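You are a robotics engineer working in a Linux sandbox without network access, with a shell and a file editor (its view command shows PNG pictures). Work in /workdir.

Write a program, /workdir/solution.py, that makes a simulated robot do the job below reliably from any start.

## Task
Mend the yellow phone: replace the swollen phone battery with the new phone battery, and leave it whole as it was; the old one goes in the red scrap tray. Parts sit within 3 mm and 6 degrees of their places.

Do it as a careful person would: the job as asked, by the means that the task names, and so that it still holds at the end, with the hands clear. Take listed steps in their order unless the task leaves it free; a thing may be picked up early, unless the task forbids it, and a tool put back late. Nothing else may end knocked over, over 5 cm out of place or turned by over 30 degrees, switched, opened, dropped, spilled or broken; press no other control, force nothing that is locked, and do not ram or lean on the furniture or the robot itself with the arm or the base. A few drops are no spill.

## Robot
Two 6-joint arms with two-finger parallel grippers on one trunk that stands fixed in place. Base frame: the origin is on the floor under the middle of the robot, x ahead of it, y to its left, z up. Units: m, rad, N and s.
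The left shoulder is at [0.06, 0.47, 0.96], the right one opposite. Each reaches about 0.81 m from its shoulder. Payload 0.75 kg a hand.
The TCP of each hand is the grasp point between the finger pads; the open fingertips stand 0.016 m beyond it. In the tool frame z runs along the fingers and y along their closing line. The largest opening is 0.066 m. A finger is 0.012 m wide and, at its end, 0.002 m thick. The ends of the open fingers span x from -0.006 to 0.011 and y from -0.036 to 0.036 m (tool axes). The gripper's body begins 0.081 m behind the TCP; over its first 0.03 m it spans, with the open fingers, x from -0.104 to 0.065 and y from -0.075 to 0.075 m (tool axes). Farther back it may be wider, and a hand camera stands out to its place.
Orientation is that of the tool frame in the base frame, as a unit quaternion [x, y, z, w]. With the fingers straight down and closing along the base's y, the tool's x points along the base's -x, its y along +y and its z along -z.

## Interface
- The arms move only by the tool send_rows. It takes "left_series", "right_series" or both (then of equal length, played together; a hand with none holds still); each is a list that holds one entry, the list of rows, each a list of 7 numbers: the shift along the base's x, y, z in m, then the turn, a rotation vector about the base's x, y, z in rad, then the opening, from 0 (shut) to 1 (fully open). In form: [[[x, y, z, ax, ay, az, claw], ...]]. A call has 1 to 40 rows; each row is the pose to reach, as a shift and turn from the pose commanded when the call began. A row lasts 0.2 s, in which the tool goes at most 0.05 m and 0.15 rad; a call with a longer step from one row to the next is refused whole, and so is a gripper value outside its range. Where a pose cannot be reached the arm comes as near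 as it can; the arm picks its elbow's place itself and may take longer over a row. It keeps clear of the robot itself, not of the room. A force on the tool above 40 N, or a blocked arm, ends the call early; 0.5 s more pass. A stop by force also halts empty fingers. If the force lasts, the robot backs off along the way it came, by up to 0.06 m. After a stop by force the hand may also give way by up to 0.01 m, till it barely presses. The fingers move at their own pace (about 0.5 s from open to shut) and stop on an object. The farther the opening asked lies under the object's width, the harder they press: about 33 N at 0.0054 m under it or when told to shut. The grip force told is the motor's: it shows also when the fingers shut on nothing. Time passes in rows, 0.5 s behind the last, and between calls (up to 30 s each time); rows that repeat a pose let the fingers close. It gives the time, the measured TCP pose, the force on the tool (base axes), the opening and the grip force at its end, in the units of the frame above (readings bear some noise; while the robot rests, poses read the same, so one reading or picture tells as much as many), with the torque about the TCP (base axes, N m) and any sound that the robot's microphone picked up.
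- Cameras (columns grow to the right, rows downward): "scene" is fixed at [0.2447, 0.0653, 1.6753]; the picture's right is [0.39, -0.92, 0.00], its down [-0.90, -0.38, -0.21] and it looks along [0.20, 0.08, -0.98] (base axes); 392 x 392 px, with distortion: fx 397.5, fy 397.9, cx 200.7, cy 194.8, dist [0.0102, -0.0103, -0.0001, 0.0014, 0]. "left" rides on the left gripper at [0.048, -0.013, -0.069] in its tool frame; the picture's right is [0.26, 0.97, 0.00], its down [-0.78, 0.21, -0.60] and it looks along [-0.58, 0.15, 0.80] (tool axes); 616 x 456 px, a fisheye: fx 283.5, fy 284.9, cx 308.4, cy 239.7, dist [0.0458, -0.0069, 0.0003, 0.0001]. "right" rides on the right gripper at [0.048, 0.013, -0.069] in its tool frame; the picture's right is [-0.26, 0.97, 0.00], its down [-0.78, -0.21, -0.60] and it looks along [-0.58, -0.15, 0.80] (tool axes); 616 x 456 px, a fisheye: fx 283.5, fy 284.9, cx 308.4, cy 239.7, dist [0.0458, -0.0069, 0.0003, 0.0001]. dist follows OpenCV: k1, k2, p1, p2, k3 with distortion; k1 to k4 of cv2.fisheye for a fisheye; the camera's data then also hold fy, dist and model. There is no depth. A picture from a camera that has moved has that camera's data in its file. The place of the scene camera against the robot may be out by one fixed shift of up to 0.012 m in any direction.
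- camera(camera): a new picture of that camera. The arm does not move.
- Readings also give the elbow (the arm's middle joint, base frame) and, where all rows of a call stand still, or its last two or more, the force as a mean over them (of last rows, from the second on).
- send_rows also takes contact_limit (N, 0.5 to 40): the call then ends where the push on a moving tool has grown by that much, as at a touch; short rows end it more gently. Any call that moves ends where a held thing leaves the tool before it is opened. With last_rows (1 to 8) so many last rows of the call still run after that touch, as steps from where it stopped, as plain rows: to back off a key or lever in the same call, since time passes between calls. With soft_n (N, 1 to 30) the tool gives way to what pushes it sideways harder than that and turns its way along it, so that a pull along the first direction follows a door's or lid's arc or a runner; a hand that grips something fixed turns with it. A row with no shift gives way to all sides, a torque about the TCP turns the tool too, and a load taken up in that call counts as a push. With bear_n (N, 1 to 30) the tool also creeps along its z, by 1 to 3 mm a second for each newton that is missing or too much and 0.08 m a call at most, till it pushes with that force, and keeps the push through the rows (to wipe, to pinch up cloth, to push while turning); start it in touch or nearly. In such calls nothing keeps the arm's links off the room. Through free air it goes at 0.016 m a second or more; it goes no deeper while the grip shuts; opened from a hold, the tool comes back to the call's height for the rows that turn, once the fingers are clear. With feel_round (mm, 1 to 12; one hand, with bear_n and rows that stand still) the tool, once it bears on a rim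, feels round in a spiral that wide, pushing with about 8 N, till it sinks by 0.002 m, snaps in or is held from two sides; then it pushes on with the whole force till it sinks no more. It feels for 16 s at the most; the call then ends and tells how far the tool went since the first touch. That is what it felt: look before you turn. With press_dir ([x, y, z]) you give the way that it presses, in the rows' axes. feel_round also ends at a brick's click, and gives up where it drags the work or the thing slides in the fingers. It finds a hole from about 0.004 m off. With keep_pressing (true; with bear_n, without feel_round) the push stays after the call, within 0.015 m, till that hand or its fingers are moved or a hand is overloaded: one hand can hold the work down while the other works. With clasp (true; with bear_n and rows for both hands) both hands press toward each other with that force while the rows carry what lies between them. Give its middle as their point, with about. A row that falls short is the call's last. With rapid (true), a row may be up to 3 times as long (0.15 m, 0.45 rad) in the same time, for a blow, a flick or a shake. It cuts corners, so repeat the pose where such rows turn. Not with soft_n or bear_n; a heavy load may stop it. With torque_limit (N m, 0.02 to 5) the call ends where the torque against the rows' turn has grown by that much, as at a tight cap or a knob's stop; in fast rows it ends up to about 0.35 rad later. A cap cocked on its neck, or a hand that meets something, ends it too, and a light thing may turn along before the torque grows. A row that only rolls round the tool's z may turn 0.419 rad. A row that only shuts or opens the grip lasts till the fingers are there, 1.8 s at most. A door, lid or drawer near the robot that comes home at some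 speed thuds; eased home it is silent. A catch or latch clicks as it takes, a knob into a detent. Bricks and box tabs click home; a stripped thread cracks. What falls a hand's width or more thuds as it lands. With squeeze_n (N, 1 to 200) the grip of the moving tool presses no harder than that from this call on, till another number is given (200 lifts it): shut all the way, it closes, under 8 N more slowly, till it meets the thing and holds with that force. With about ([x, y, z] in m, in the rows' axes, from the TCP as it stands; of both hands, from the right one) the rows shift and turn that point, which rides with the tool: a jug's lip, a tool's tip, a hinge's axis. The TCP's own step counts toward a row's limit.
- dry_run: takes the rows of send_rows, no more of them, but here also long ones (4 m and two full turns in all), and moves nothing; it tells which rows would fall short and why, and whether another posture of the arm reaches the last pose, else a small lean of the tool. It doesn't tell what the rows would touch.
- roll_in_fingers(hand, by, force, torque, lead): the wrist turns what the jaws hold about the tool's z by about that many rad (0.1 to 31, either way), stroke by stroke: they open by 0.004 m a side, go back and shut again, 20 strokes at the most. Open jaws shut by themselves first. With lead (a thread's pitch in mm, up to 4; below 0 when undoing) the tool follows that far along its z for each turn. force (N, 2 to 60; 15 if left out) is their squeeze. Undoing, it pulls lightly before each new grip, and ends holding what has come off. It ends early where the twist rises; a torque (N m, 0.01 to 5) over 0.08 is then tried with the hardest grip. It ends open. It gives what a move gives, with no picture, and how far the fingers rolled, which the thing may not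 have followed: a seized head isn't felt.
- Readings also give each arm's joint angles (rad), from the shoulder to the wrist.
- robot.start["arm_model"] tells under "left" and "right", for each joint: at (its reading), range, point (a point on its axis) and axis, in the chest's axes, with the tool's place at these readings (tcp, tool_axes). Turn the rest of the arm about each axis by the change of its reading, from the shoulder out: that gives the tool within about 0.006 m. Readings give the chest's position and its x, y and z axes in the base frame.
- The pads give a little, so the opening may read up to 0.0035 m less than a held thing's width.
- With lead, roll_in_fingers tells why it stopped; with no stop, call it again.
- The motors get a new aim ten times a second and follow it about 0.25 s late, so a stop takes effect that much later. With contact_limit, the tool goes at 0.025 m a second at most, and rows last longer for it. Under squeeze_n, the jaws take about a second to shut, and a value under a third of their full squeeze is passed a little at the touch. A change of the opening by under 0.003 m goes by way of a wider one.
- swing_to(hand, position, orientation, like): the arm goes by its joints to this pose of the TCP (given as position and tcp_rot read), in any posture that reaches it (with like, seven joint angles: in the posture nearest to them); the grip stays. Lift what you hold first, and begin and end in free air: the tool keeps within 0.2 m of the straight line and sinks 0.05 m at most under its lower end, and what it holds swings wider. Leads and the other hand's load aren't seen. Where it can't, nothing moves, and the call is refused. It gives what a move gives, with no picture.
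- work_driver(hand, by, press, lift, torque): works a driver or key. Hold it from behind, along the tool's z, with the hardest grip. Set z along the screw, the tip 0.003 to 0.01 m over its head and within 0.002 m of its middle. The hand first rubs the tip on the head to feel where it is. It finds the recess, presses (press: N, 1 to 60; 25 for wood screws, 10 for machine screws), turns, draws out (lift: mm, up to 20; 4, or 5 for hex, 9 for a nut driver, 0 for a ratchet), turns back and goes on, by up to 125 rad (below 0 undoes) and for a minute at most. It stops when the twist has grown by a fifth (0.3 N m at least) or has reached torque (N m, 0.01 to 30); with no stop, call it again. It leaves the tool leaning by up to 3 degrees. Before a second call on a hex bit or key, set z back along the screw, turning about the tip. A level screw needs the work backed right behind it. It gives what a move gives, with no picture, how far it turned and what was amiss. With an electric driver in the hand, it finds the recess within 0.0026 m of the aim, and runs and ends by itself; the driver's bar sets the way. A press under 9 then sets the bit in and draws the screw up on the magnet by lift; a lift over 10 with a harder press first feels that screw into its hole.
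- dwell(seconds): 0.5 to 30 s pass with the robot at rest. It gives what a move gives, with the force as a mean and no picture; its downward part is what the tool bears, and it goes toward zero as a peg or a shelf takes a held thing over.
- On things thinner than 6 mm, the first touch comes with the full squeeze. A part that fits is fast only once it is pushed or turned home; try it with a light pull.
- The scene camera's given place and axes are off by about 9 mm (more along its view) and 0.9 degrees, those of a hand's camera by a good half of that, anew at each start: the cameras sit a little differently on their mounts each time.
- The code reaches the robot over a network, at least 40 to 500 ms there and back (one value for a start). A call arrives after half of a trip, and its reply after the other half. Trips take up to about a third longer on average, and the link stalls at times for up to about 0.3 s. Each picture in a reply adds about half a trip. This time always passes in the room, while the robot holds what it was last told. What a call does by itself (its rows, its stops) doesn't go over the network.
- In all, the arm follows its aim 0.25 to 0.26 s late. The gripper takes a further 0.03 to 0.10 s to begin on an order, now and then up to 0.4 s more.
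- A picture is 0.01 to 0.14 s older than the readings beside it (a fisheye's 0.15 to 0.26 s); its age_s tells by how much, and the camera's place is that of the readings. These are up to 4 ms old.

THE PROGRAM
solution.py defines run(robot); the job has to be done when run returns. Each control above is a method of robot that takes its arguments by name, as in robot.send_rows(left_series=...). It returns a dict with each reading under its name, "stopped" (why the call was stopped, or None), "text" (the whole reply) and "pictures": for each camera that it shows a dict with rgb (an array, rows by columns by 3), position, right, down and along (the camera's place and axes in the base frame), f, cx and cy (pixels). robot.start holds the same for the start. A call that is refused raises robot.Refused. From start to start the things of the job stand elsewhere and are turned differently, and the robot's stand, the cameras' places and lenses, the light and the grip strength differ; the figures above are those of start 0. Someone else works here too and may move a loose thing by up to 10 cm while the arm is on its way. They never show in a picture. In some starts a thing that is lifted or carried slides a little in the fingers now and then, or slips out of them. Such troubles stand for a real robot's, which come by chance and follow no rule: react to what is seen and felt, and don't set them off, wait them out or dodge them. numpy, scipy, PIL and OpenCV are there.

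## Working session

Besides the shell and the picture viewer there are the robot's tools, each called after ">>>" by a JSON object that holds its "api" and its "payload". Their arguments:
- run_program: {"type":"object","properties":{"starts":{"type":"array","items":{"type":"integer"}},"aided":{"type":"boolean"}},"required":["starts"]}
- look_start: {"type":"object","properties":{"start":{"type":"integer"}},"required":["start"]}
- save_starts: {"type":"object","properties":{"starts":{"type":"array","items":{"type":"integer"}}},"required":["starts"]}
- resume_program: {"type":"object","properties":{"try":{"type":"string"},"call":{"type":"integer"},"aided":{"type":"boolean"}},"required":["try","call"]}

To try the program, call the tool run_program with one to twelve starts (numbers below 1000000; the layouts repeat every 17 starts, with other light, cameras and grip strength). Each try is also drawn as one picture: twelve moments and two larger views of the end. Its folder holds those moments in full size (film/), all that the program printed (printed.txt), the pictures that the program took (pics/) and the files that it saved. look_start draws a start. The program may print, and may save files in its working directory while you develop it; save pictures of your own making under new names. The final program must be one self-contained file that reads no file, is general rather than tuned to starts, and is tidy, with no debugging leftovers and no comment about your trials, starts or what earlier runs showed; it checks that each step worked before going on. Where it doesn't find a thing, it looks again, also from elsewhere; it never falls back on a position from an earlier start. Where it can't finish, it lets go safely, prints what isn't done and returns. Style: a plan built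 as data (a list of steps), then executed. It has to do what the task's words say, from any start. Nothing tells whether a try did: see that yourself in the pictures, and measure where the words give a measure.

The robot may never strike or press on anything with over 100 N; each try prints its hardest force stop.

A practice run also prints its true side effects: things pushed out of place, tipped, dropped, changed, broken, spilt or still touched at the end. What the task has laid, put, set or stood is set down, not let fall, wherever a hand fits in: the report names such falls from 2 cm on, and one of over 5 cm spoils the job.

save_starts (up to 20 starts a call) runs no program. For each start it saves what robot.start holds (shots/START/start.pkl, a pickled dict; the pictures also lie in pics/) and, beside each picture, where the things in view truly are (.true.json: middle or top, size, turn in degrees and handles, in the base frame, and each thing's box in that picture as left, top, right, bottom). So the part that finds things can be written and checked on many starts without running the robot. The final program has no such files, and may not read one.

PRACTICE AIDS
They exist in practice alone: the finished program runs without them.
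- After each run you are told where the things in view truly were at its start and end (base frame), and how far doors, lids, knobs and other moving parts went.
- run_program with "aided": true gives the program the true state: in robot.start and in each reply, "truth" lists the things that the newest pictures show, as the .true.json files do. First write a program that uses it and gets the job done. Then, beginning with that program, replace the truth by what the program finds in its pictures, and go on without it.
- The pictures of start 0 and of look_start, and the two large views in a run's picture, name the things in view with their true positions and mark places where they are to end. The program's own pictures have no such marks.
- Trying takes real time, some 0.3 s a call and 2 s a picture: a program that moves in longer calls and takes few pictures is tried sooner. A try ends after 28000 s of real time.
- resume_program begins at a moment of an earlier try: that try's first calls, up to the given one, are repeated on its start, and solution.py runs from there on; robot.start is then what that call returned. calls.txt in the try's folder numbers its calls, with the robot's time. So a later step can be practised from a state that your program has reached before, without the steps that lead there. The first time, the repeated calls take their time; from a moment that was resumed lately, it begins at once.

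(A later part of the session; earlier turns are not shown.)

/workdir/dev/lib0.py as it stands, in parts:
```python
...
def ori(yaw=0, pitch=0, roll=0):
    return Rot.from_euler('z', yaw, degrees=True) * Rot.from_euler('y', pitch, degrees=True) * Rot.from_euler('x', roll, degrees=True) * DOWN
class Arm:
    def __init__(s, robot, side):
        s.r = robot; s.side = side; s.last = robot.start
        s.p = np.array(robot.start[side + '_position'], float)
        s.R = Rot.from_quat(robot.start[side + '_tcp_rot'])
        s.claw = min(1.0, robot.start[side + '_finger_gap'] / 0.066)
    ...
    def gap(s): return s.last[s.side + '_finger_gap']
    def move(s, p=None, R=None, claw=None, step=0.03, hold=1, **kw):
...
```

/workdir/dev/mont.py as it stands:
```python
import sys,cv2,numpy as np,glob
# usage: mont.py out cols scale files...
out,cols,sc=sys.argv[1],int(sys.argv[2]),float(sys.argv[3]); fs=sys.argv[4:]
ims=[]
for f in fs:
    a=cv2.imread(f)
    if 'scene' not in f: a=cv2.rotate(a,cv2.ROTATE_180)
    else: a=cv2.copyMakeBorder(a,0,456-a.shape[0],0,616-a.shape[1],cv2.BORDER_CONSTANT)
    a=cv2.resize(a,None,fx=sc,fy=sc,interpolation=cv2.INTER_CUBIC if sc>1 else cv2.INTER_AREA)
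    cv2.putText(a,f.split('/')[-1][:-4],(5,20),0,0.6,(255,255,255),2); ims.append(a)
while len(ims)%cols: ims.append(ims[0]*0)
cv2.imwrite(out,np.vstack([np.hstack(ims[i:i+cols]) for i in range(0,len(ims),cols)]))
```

View /workdir/w/a.png

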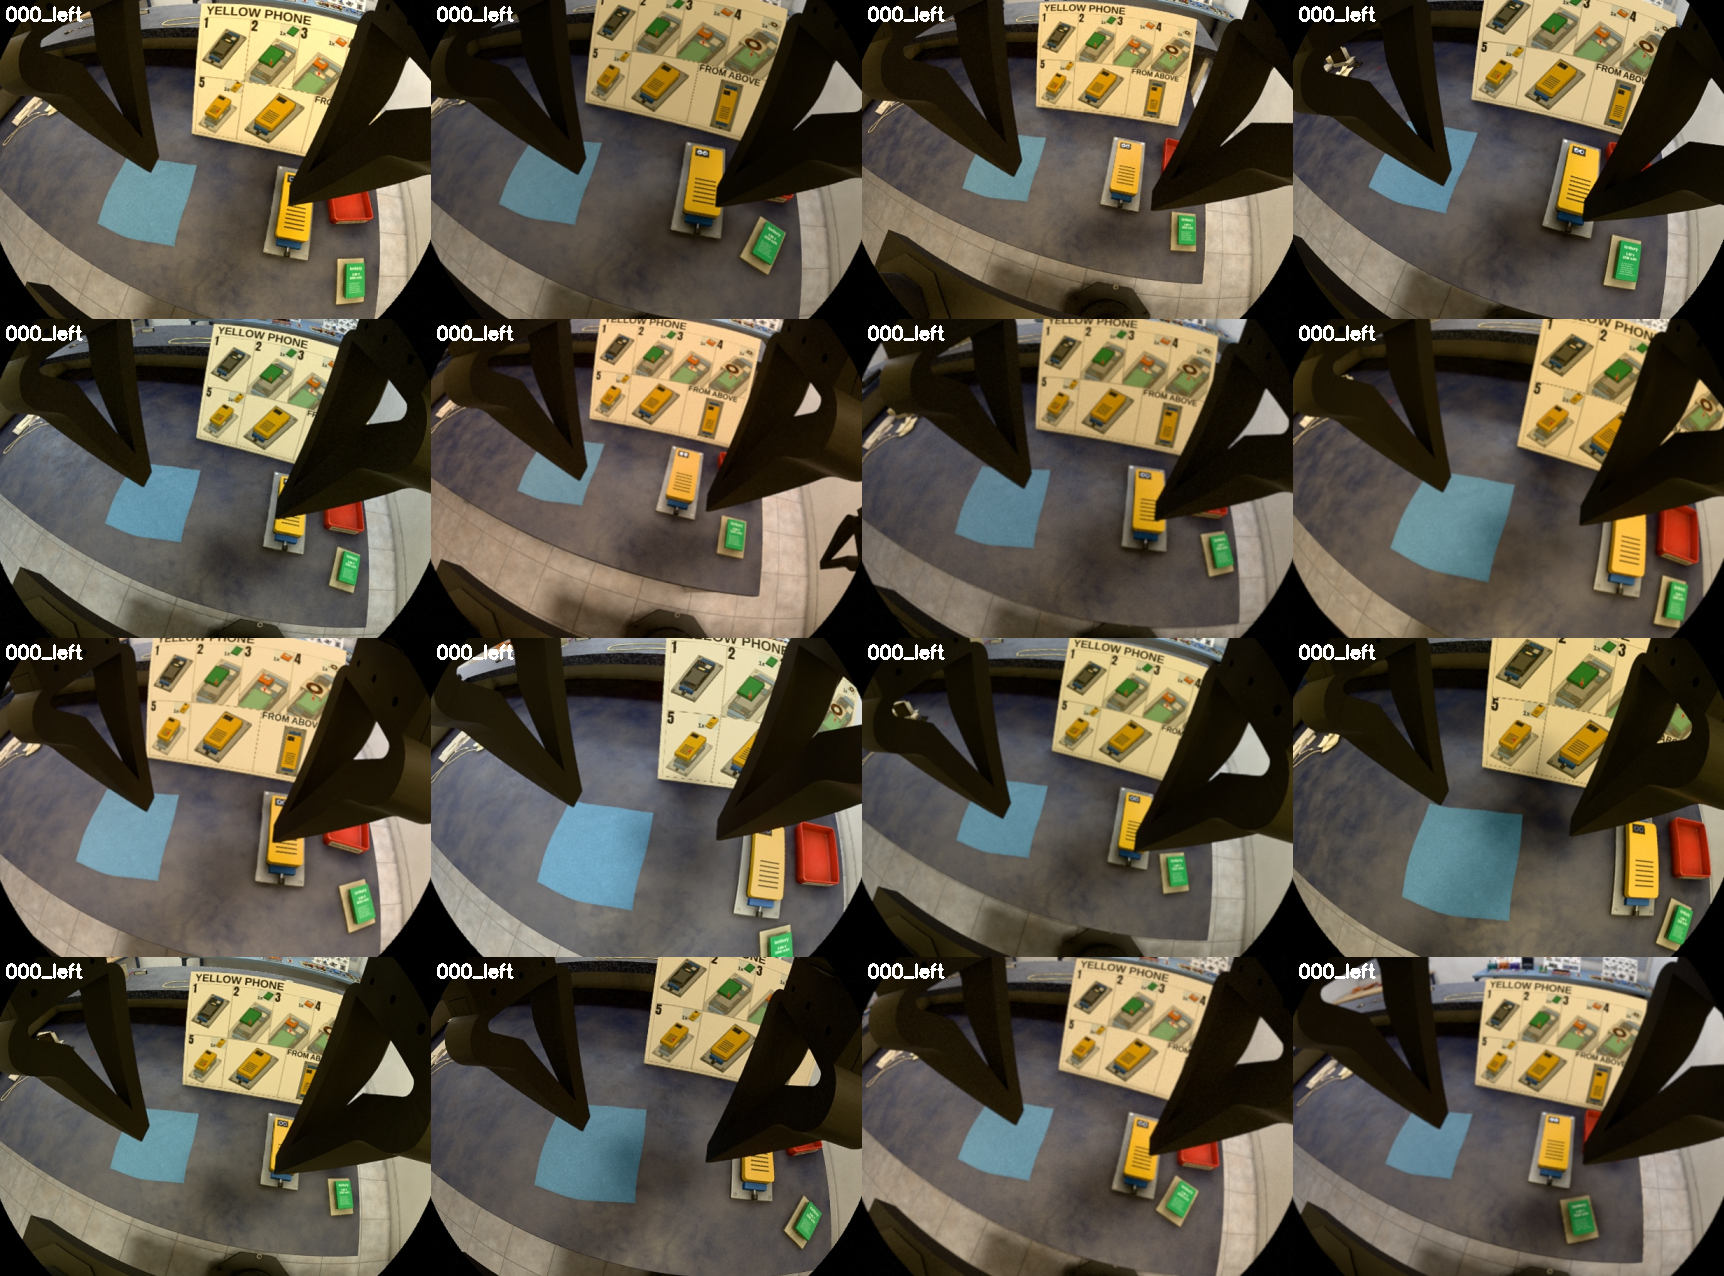

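```bash
cd /workdir; cat > dev/vis.py <<'EOF'
import numpy as np, cv2, json
from scipy.spatial.transform import Rotation as Rot
from scipy.ndimage import map_coordinates
def pose(p=(0,0,0), R=None):
    T=np.eye(4); T[:3,3]=p
    if R is not None: T[:3,:3]=R.as_matrix() if isinstance(R,Rot) else R
    return T
def twist(v): return pose(v[:3], Rot.from_rotvec(v[3:]))
def untwist(T): return np.r_[T[:3,3], Rot.from_matrix(T[:3,:3]).as_rotvec()]
inv=np.linalg.inv
def ap(T,P): return np.asarray(P)@T[:3,:3].T+T[:3,3]
class Pic:
    def __init__(s,d,rgb=None):
        s.rgb=np.asarray(d['rgb'] if rgb is None else rgb)
        s.f=np.array([d['f'],d['fy']]); s.c=np.array([d['cx'],d['cy']]); s.k=np.array(d['dist']); s.fish=d['model']=='fisheye'
        A=np.c_[d['right'],d['down'],d['along']]; u,_,v=np.linalg.svd(A)
        s.T=pose(d['position'],u@v)
        s.im=s.rgb.astype(np.float32); s._ch={}
    def proj(s,P):
        P=np.asarray(P,float)
        if s.fish:
            r=np.hypot(P[...,0],P[...,1])+1e-12; t=np.arctan2(r,P[...,2]); t2=t*t; k=s.k
            td=t*(1+t2*(k[0]+t2*(k[1]+t2*(k[2]+t2*k[3]))))
            return P[...,:2]*(td/r)[...,None]*s.f+s.c
        x=P[...,0]/P[...,2]; y=P[...,1]/P[...,2]; r2=x*x+y*y; k=s.k
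        g=1+r2*(k[0]+r2*(k[1]+r2*k[4]))
        return np.stack([x*g+2*k[2]*x*y+k[3]*(r2+2*x*x), y*g+k[2]*(r2+2*y*y)+2*k[3]*x*y],-1)*s.f+s.c
    def rays(s,uv):
        m=(np.asarray(uv,float)-s.c)/s.f
        if s.fish:
            td=np.linalg.norm(m,axis=-1)+1e-12; t=td.copy(); k=s.k
            for _ in range(8):
                t2=t*t; t=td/(1+t2*(k[0]+t2*(k[1]+t2*(k[2]+t2*k[3]))))
            return np.concatenate([m*(np.sin(t)/td)[...,None],np.cos(t)[...,None]],-1)
        d=np.concatenate([m,np.ones_like(m[...,:1])],-1)
        for _ in range(5): d[...,:2]+=(uv-s.proj(d))/s.f
        return d/np.linalg.norm(d,axis=-1,keepdims=True)
    def onplane(s,uv,z,T=None):
        T=s.T if T is None else T
        d=s.rays(uv)@T[:3,:3].T
        return T[:3,3]+d*((z-T[2,3])/d[...,2])[...,None]
    def ch(s,name):
        if name not in s._ch:
            r,g,b=[s.im[...,i] for i in range(3)]; l=(r+g+b)/3
            a={'l':l,'y':(r+g)/2-b,'g':g-(r+b)/2,'r':r-(g+b)/2,'b':b-r,'log':60*np.log(l+12)}[name]
            s._ch[name]=cv2.GaussianBlur(a,(0,0),0.8)
        return s._ch[name]
def load(f):
    return Pic(json.load(open(f[:-4]+'.json')),cv2.imread(f)[...,::-1])
def ortho(pic,Tco,z,xr,yr,res=0.0002):
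    """top view in object frame: x up, y left"""
    xs=np.arange(xr[1],xr[0],-res); ys=np.arange(yr[1],yr[0],-res)
    X,Y=np.meshgrid(xs,ys,indexing='ij'); uv=pic.proj(ap(Tco,np.stack([X,Y,X*0+z],-1))).astype(np.float32)
    return cv2.remap(np.ascontiguousarray(pic.rgb[...,::-1]),uv[...,0],uv[...,1],cv2.INTER_CUBIC)
def grid(im,xr,yr,res=0.0002,step=0.01):
    im=im.copy(); o=im.copy()
    for x in np.arange(np.ceil(xr[0]/step)*step,xr[1],step):
        v=int(round((xr[1]-x)/res)); cv2.line(o,(0,v),(im.shape[1],v),(255,255,255),1); cv2.putText(im,'%d'%round(x*1000),(0,v-2),0,0.4,(0,255,255),1); cv2.putText(o,'%d'%round(x*1000),(0,v-2),0,0.4,(0,255,255),1)
    for y in np.arange(np.ceil(yr[0]/step)*step,yr[1],step):
        u=int(round((yr[1]-y)/res)); cv2.line(o,(u,0),(u,im.shape[0]),(255,255,255),1); cv2.putText(im,'%d'%round(y*1000),(u+2,12),0,0.4,(0,255,255),1); cv2.putText(o,'%d'%round(y*1000),(u+2,12),0,0.4,(0,255,255),1)
    return cv2.addWeighted(im,0.75,o,0.25,0)
# edges: arrays P (n,3), N (n,3) in-surface direction towards which the channel falls, channel names
def seg(a,b,n,ch,step=1.5,cnt=None):
    a=np.array(a,float); b=np.array(b,float); k=cnt or max(2,int(np.linalg.norm(b-a)/step))
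    u=(np.arange(k)+0.5)/k
    P=a+(b-a)*u[:,None]; t=(b-a)/(np.linalg.norm(b-a)+1e-9)
    return [(p/1000,t,np.array(n,float),ch) for p in P]
def arc(c,r,a0,a1,sgn,ch,cnt=6):
    A=np.radians(a0+(a1-a0)*(np.arange(cnt)+0.5)/cnt)
    return [((np.array(c)+r*np.array([np.cos(a),np.sin(a),0]))/1000,np.array([-np.sin(a),np.cos(a),0]),sgn*np.array([np.cos(a),np.sin(a),0]),ch) for a in A]
def rect(x0,x1,y0,y1,z,sgn,ch,r=0,cnt=(12,8),sides='NSEW',m=0.7):
    e=[]; q=max(r,m)
    if 'W' in sides: e+=seg((x0+q,y1,z),(x1-q,y1,z),(0,sgn,0),ch,cnt=cnt[0])
    if 'E' in sides: e+=seg((x0+q,y0,z),(x1-q,y0,z),(0,-sgn,0),ch,cnt=cnt[0])
    if 'N' in sides: e+=seg((x1,y0+q,z),(x1,y1-q,z),(sgn,0,0),ch,cnt=cnt[1])
    if 'S' in sides: e+=seg((x0,y0+q,z),(x0,y1-q,z),(-sgn,0,0),ch,cnt=cnt[1])
    if r>1:
        for (cx,cy,a) in ((x1-r,y1-r,0),(x0+r,y1-r,90),(x0+r,y0+r,180),(x1-r,y0+r,270)): e+=arc((cx,cy,z),r,a,a+90,sgn,ch,4)
    return e
def pack(e): return np.array([a[0] for a in e]),np.array([a[1] for a in e]),np.array([a[2] for a in e]),np.array([a[3] for a in e])
def search(pic,T,M,rng,minstr=3):
    P,Tg,N,C=M
    uv=pic.proj(ap(T,P)); t=pic.proj(ap(T,P+1e-4*Tg))-uv; t/=np.linalg.norm(t,axis=1,keepdims=True)
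    n=np.c_[-t[:,1],t[:,0]]; n*=np.sign(((pic.proj(ap(T,P+1e-4*N))-uv)*n).sum(1))[:,None]
    s=np.arange(-rng-1,rng+1.01,0.5); prof=np.zeros((len(P),len(s)))
    for c in set(C):
        k=C==c
        for o in (-1,0,1):
            q=uv[k,None]+n[k,None]*s[None,:,None]+t[k,None]*o
            prof[k]+=map_coordinates(pic.ch(c),[q[...,1],q[...,0]],order=1,mode='nearest')/3
    g=prof[:,:-2]-prof[:,2:]; s=s[1:-1]
    pk=(g[:,1:-1]>=g[:,:-2])&(g[:,1:-1]>g[:,2:]); sc=np.where(pk,g[:,1:-1],0)*np.exp(-0.5*(s[1:-1]/rng)**2)
    i=sc.argmax(1)+1; a=np.arange(len(P)); y0,y1,y2=g[a,i-1],g[a,i],g[a,i+1]
    d=s[i]+0.25*(y0-y2)/np.minimum(y0-2*y1+y2,-1e-6)
    h,w=pic.rgb.shape[:2]
    ok=(sc.max(1)>0)&(y1>minstr)&(uv[:,0]>3)&(uv[:,0]<w-4)&(uv[:,1]>3)&(uv[:,1]<h-4)
    return uv+n*np.where(ok,d,0)[:,None],n,ok,y1
from scipy.optimize import least_squares
def bundle(pics,Ts,model,par,free,ranges=(8,5,3,2,2),verbose=True):
    """model(par,T)->(edges,vis). Fits poses and the free parameters."""
    par=dict(par); Ts=list(Ts)
    for rng in ranges:
        obs=[]
        for pic,T in zip(pics,Ts):
            e=model(par); M=pack(e); q,n,ok,st=search(pic,T,M,rng)
            if hasattr(model,'vis'): ok&=model.vis(par,pic,T,M)
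            obs.append((q,n,ok))
        def res(x):
            p=dict(par); p.update({k:par[k]+v for k,v in zip(free,x[6*len(pics):])}); P=pack(model(p))[0]
            return np.concatenate([((pic.proj(ap(T@twist(x[6*i:6*i+6]*1e-3),P[ok]))-q[ok])*n[ok]).sum(1) for i,(pic,T,(q,n,ok)) in enumerate(zip(pics,Ts,obs))]+[x[6*len(pics):]*0.05])
        r=least_squares(res,np.zeros(6*len(pics)+len(free)),loss='cauchy',f_scale=max(0.3,rng/6),max_nfev=8,diff_step=None)
        Ts=[T@twist(r.x[6*i:6*i+6]*1e-3) for i,T in enumerate(Ts)]
        par.update({k:par[k]+v for k,v in zip(free,r.x[6*len(pics):])})
    if verbose: print('mad',np.median(np.abs(r.fun)).round(3),[int(o[2].sum()) for o in obs],{k:round(float(par[k]),2) for k in free})
    return Ts,par,obs
def draw(pic,T,M,obs=None,sc=2):
    im=cv2.resize(np.ascontiguousarray(pic.rgb[...,::-1]),None,fx=sc,fy=sc,interpolation=cv2.INTER_CUBIC)
    uv=pic.proj(ap(T,M[0]))
    for i,p in enumerate(uv):
        col=(255,0,255) if obs is None else ((0,0,255) if not obs[2][i] else ((0,255,0) if abs((obs[0][i]-p)@obs[1][i])<0.8 else (255,255,0)))
        cv2.circle(im,tuple(int(round(((v+0.5)*sc-0.5)*16)) for v in p),20,col,-1,cv2.LINE_AA,4)
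    return cv2.rotate(im,cv2.ROTATE_180)
EOF
cat > dev/m1.py <<'EOF'
import sys; sys.path.insert(0,'dev')
from vis import *
import glob,pickle
fs=[f'runs/004_start0/pics/{i:03d}_left.png' for i in (13,15,17,22)]
pics=[load(f) for f in fs]; Ts=[]
def model(p): return rect(-64,64,-29,29,0,1,'y',r=p['r'],cnt=(30,14))
for pic in pics:
    m=(pic.ch('y')>110).astype(np.uint8); n,l,st,ce=cv2.connectedComponentsWithStats(m); k=1+st[1:,4].argmax()
    v,u=np.nonzero(l==k); P=pic.onplane(np.c_[u,v],0.795)
    (cx,cy),(a,b),an=cv2.minAreaRect((P[:,:2]*1000).astype(np.float32))
    if a<b: a,b,an=b,a,an-90
    an=(an+90)%180-90
    print(cx,cy,a,b,an)
    Ts.append(inv(pic.T)@pose((cx/1000,cy/1000,0.795),Rot.from_euler('z',an,degrees=True)))
Ts,par,obs=bundle(pics,Ts,model,dict(r=8),['r'],ranges=(20,12,6,3,2))
for pic,T in zip(pics,Ts):
    u=untwist(pic.T@T); print(u[:3].round(4),np.degrees(u[3:]).round(2))
pickle.dump((fs,Ts),open('w/m1.pkl','wb'))
xr=(-0.105,0.105); yr=(-0.05,0.05)
cv2.imwrite('w/a.png',np.hstack([grid(ortho(p,T,0,xr,yr),xr,yr) for p,T in zip(pics[1:],Ts[1:])]))
EOF
python3 dev/m1.py
```

```text
494.14019775390625 178.71461486816406 131.23350524902344 59.148284912109375 -1.71209716796875
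494.50408935546875 180.76852416992188 132.93023681640625 59.46684646606445 -1.5815811157226562
494.8917236328125 181.70106506347656 133.7783660888672 59.60931396484375 -1.4623794555664062
491.0445556640625 184.52041625976562 131.5741729736328 61.93757247924805 -1.4296417236328125
mad 0.057 [104, 101, 95, 81] {'r': 6.34}
[0.4928 0.1789 0.7985] [-2.86 -0.45 -1.78]
[0.4928 0.1809 0.7985] [-2.69 -0.53 -1.65]
[0.4926 0.1819 0.7986] [-2.72 -0.62 -1.59]
[0.491  0.1876 0.7995] [-6.25 -0.1  -1.41]
```

View /workdir/w/a.png

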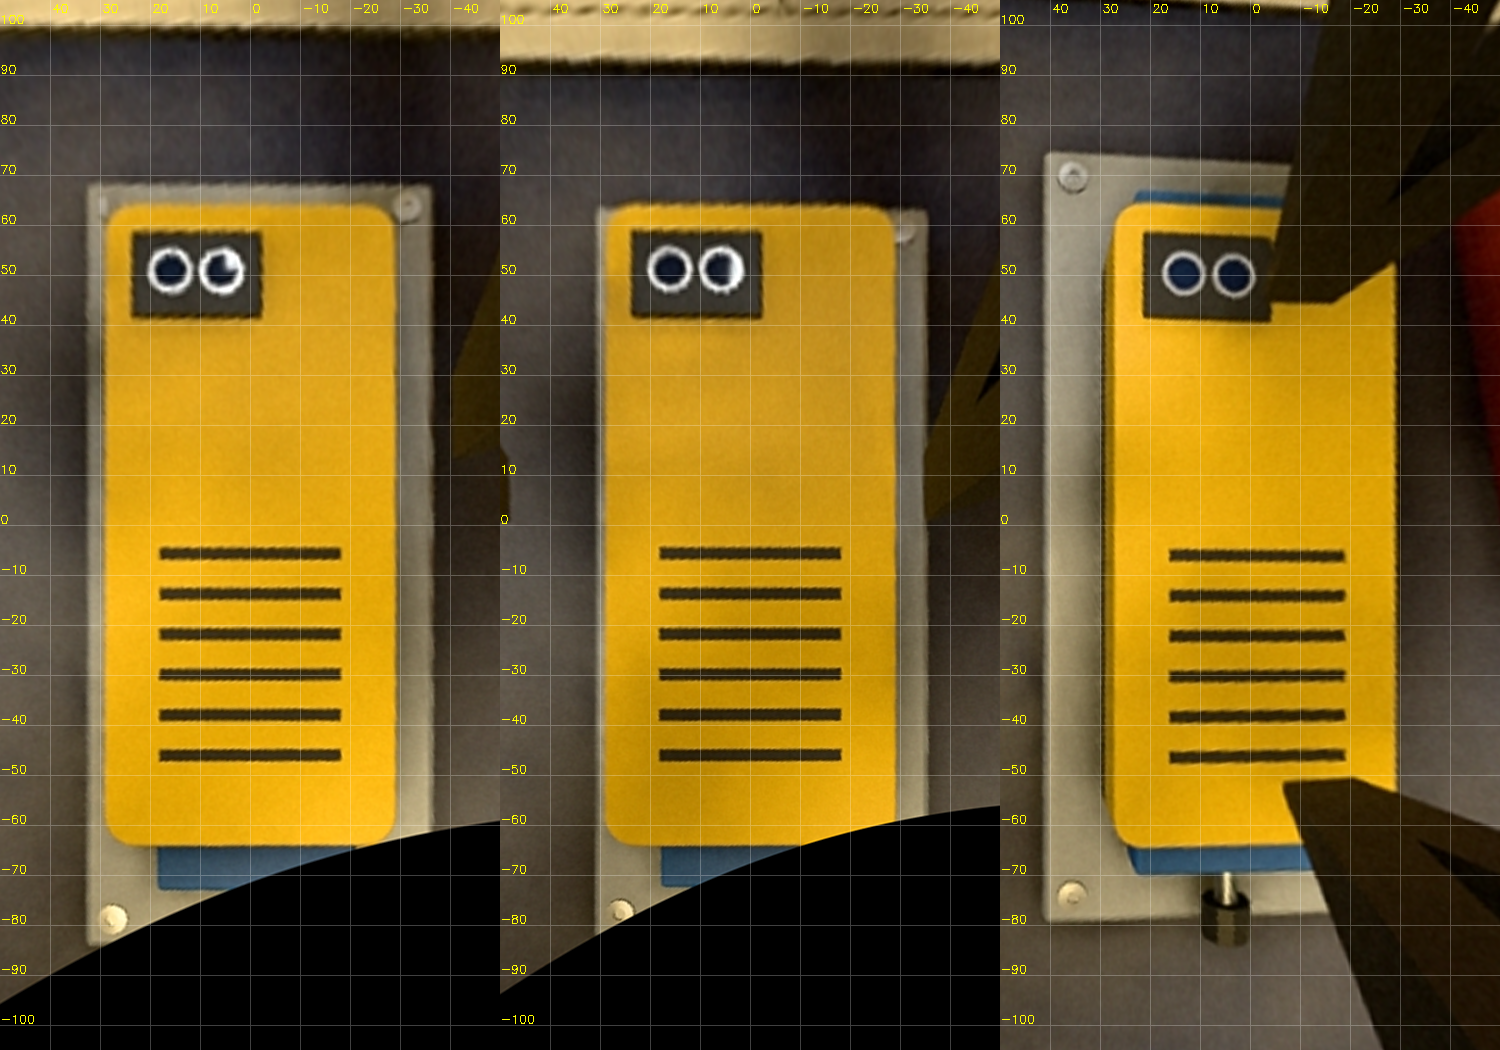

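```bash
cd /workdir; cat > dev/e1.py <<'EOF'
def run(robot):
    L = Arm(robot, 'left'); R = Arm(robot, 'right')
    R.move([0.3, -0.2, 1.0], ori())
    log = []
    L.move([0.40, 0.20, 1.0], ori(-60, -35))
    for c in (1.0, 0.75, 0.5, 0.25, 0.0):
        L.move(claw=c, hold=4); r = L.pic(); log.append(('left', L.gap(), r['pictures']['left']))
        R.move(claw=c, hold=4); r = R.pic(); log.append(('right', R.gap(), r['pictures']['right']))
    L.move([0.42, 0.06, 0.98], ori(0, -10), claw=0.5)
    R.move([0.42, -0.04, 1.0], ori(90, -45), claw=1, hold=3); R.pic()
    L.move([0.42, 0.06, 0.98], ori(-90, -10), claw=0.5);  R.pic()
    pickle.dump(log, open('fingers.pkl', 'wb'))
EOF
cat dev/lib0.py dev/e1.py > solution.py
```

```text
(no output)
```

>>> {"api": "run_program", "payload": {"starts": [0], "aided": true}}

```text
start 0: the program ran to its end; ended at 39 s after 27 calls; force stops 0; side effects: none; picture: runs/005_start0/film.png
truly, at the start (base frame, m): new phone battery middle [0.376, 0.052, 0.778], turned -84.0 degrees; phone back cover middle [0.495, 0.188, 0.787], turned -90.0 degrees; red scrap tray top [0.544, 0.072, 0.764], turned -80.0 degrees; battery rest middle [0.376, 0.052, 0.767], turned -84.0 degrees; red scrap tray middle [0.544, 0.072, 0.774], turned -80.0 degrees; microfibre cloth middle [0.447, 0.482, 0.761], its own corners [[0.548, 0.402, 0.761], [0.529, 0.578, 0.761], [0.352, 0.56, 0.761], [0.371, 0.384, 0.761]], 100% lying open; phone repair leaflet middle [0.724, 0.233, 0.893], turned -90.0 degrees
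truly, at the end (base frame, m): new phone battery middle [0.376, 0.052, 0.778], turned -84.0 degrees; phone back cover middle [0.495, 0.188, 0.787], turned -90.0 degrees; red scrap tray top [0.544, 0.072, 0.764], turned -80.0 degrees; battery rest middle [0.376, 0.052, 0.767], turned -84.0 degrees; red scrap tray middle [0.544, 0.072, 0.774], turned -80.0 degrees; phone repair leaflet middle [0.724, 0.233, 0.893], turned -90.0 degrees
right t=2.2 cmd [ 0.3 -0.2  1. ] err [-1.   2.   3.6] rot [0.1 0.2 0. ] F [ 1.3  2.2 -0.1] gap 0.066 0.0 None []
left t=5.4 cmd [0.4 0.2 1. ] err [-0.9 -1.6  2.5] rot [-0.8  0.3 -0.3] F [-0.1 -0.3  1.2] gap 0.066 0.1 None []
left t=7.1 cmd [0.4 0.2 1. ] err [-1.  -1.5  2.1] rot [-0.8  0.3 -0.3] F [ 0.2 -0.7  1.3] gap 0.066 0.1 None []
right t=9.1 cmd [ 0.3 -0.2  1. ] err [-0.9  1.3  3.4] rot [0.  0.2 0. ] F [ 0.5  1.7 -0.2] gap 0.066 0.1 None []
left t=11.4 cmd [0.4 0.2 1. ] err [-1.4 -0.8  0.5] rot [-0.5  0.5 -0.4] F [-0.7  0.9  0.5] gap 0.05 0.0 None []
right t=13.7 cmd [ 0.3 -0.2  1. ] err [-0.5  1.1  3.3] rot [0.3 0.2 0.1] F [2.  2.3 0.2] gap 0.05 0.1 None []
left t=16.0 cmd [0.4 0.2 1. ] err [-1.1 -0.7  0.4] rot [-0.7  0.5 -0.6] F [0.4 0.7 0.4] gap 0.033 0.1 None []
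right t=18.2 cmd [ 0.3 -0.2  1. ] err [-0.7  0.5  3.4] rot [0.2 0.1 0.1] F [1.5 1.4 0.2] gap 0.033 0.2 None []
left t=20.5 cmd [0.4 0.2 1. ] err [-0.8  0.8 -0.7] rot [-0.4  0.6 -0.4] F [-1.   0.9  0.3] gap 0.0159 0.1 None []
right t=22.7 cmd [ 0.3 -0.2  1. ] err [-0.6  0.   3.4] rot [0.2 0.  0.1] F [1.4 1.4 0.9] gap 0.017 0.1 None []
left t=25.0 cmd [0.4 0.2 1. ] err [-0.9  0.4 -0.7] rot [-0.4  0.6 -0.4] F [0.1 0.3 0.5] gap 0.0 25.3 None []
right t=27.2 cmd [ 0.3 -0.2  1. ] err [-0.6  0.4  3.5] rot [0.3 0.  0.1] F [ 1.1  1.7 -0.5] gap 0.0 25.5 None []
left t=30.5 cmd [0.42 0.06 0.98] err [-0.2  4.4 -4.3] rot [ 0.6  0.  -0.3] F [-0.6  1.4 -0.7] gap 0.033 0.0 None []
right t=34.8 cmd [ 0.42 -0.04  1.  ] err [-3.2 -0.6  0.6] rot [-0.2  2.   1.3] F [-2.1 -1.8  0.1] gap 0.0658 0.0 None []
left t=38.9 cmd [0.42 0.06 0.98] err [-2.5  1.6 -4. ] rot [ 0.2  1.2 -0. ] F [-4.3  3.4 -1.5] gap 0.033 0.1 None []
```

```bash
cd /workdir; P=runs/005_start0/pics; F=($(ls $P/*_left.png)); G=($(ls $P/*_right.png)); python3 dev/mont.py w/a.png 3 1.0 ${F[@]:1:5} ${G[1]} ${G[3]} ${G[@]:6:2}
```

```text
(no output)
```

View /workdir/w/a.png

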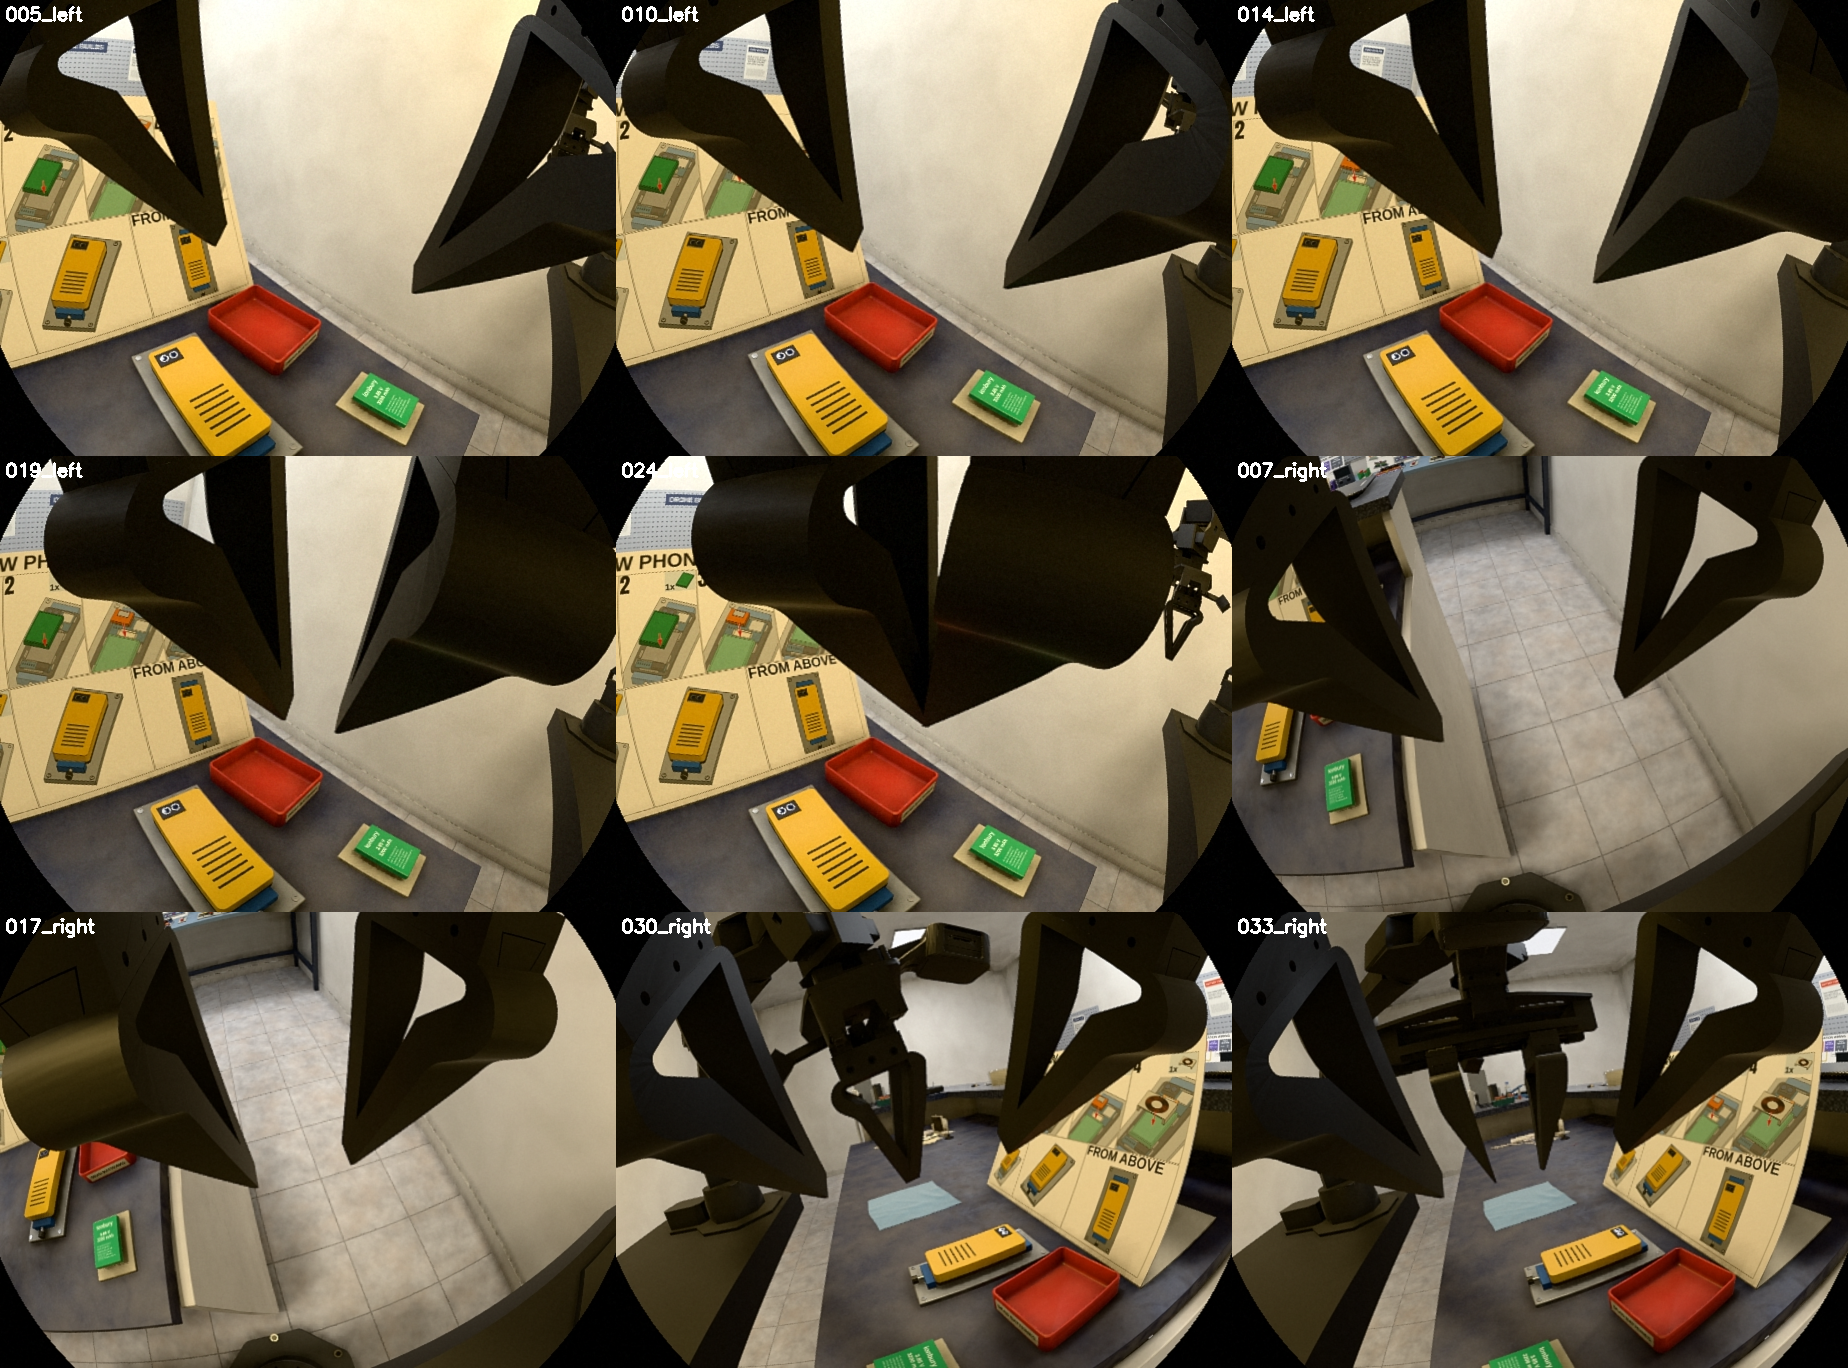

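```bash
cd /workdir; cat > dev/e1.py <<'EOF'
def run(robot):
    L = Arm(robot, 'left'); R = Arm(robot, 'right')
    R.move([0.3, -0.2, 1.0], ori())
    log = []
    L.move([0.40, 0.20, 1.0], ori(-60, -35))
    for c in (1.0, 0.6, 0.2):
        L.move(claw=c, hold=4); r = L.pic(); log.append(('left', L.gap(), r['pictures']['left']))
        R.move(claw=c, hold=4); r = R.pic(); log.append(('right', R.gap(), r['pictures']['right']))
    pickle.dump(log, open('fingers.pkl', 'wb'))
EOF
cat dev/lib0.py dev/e1.py > solution.py
```

```text
(no output)
```

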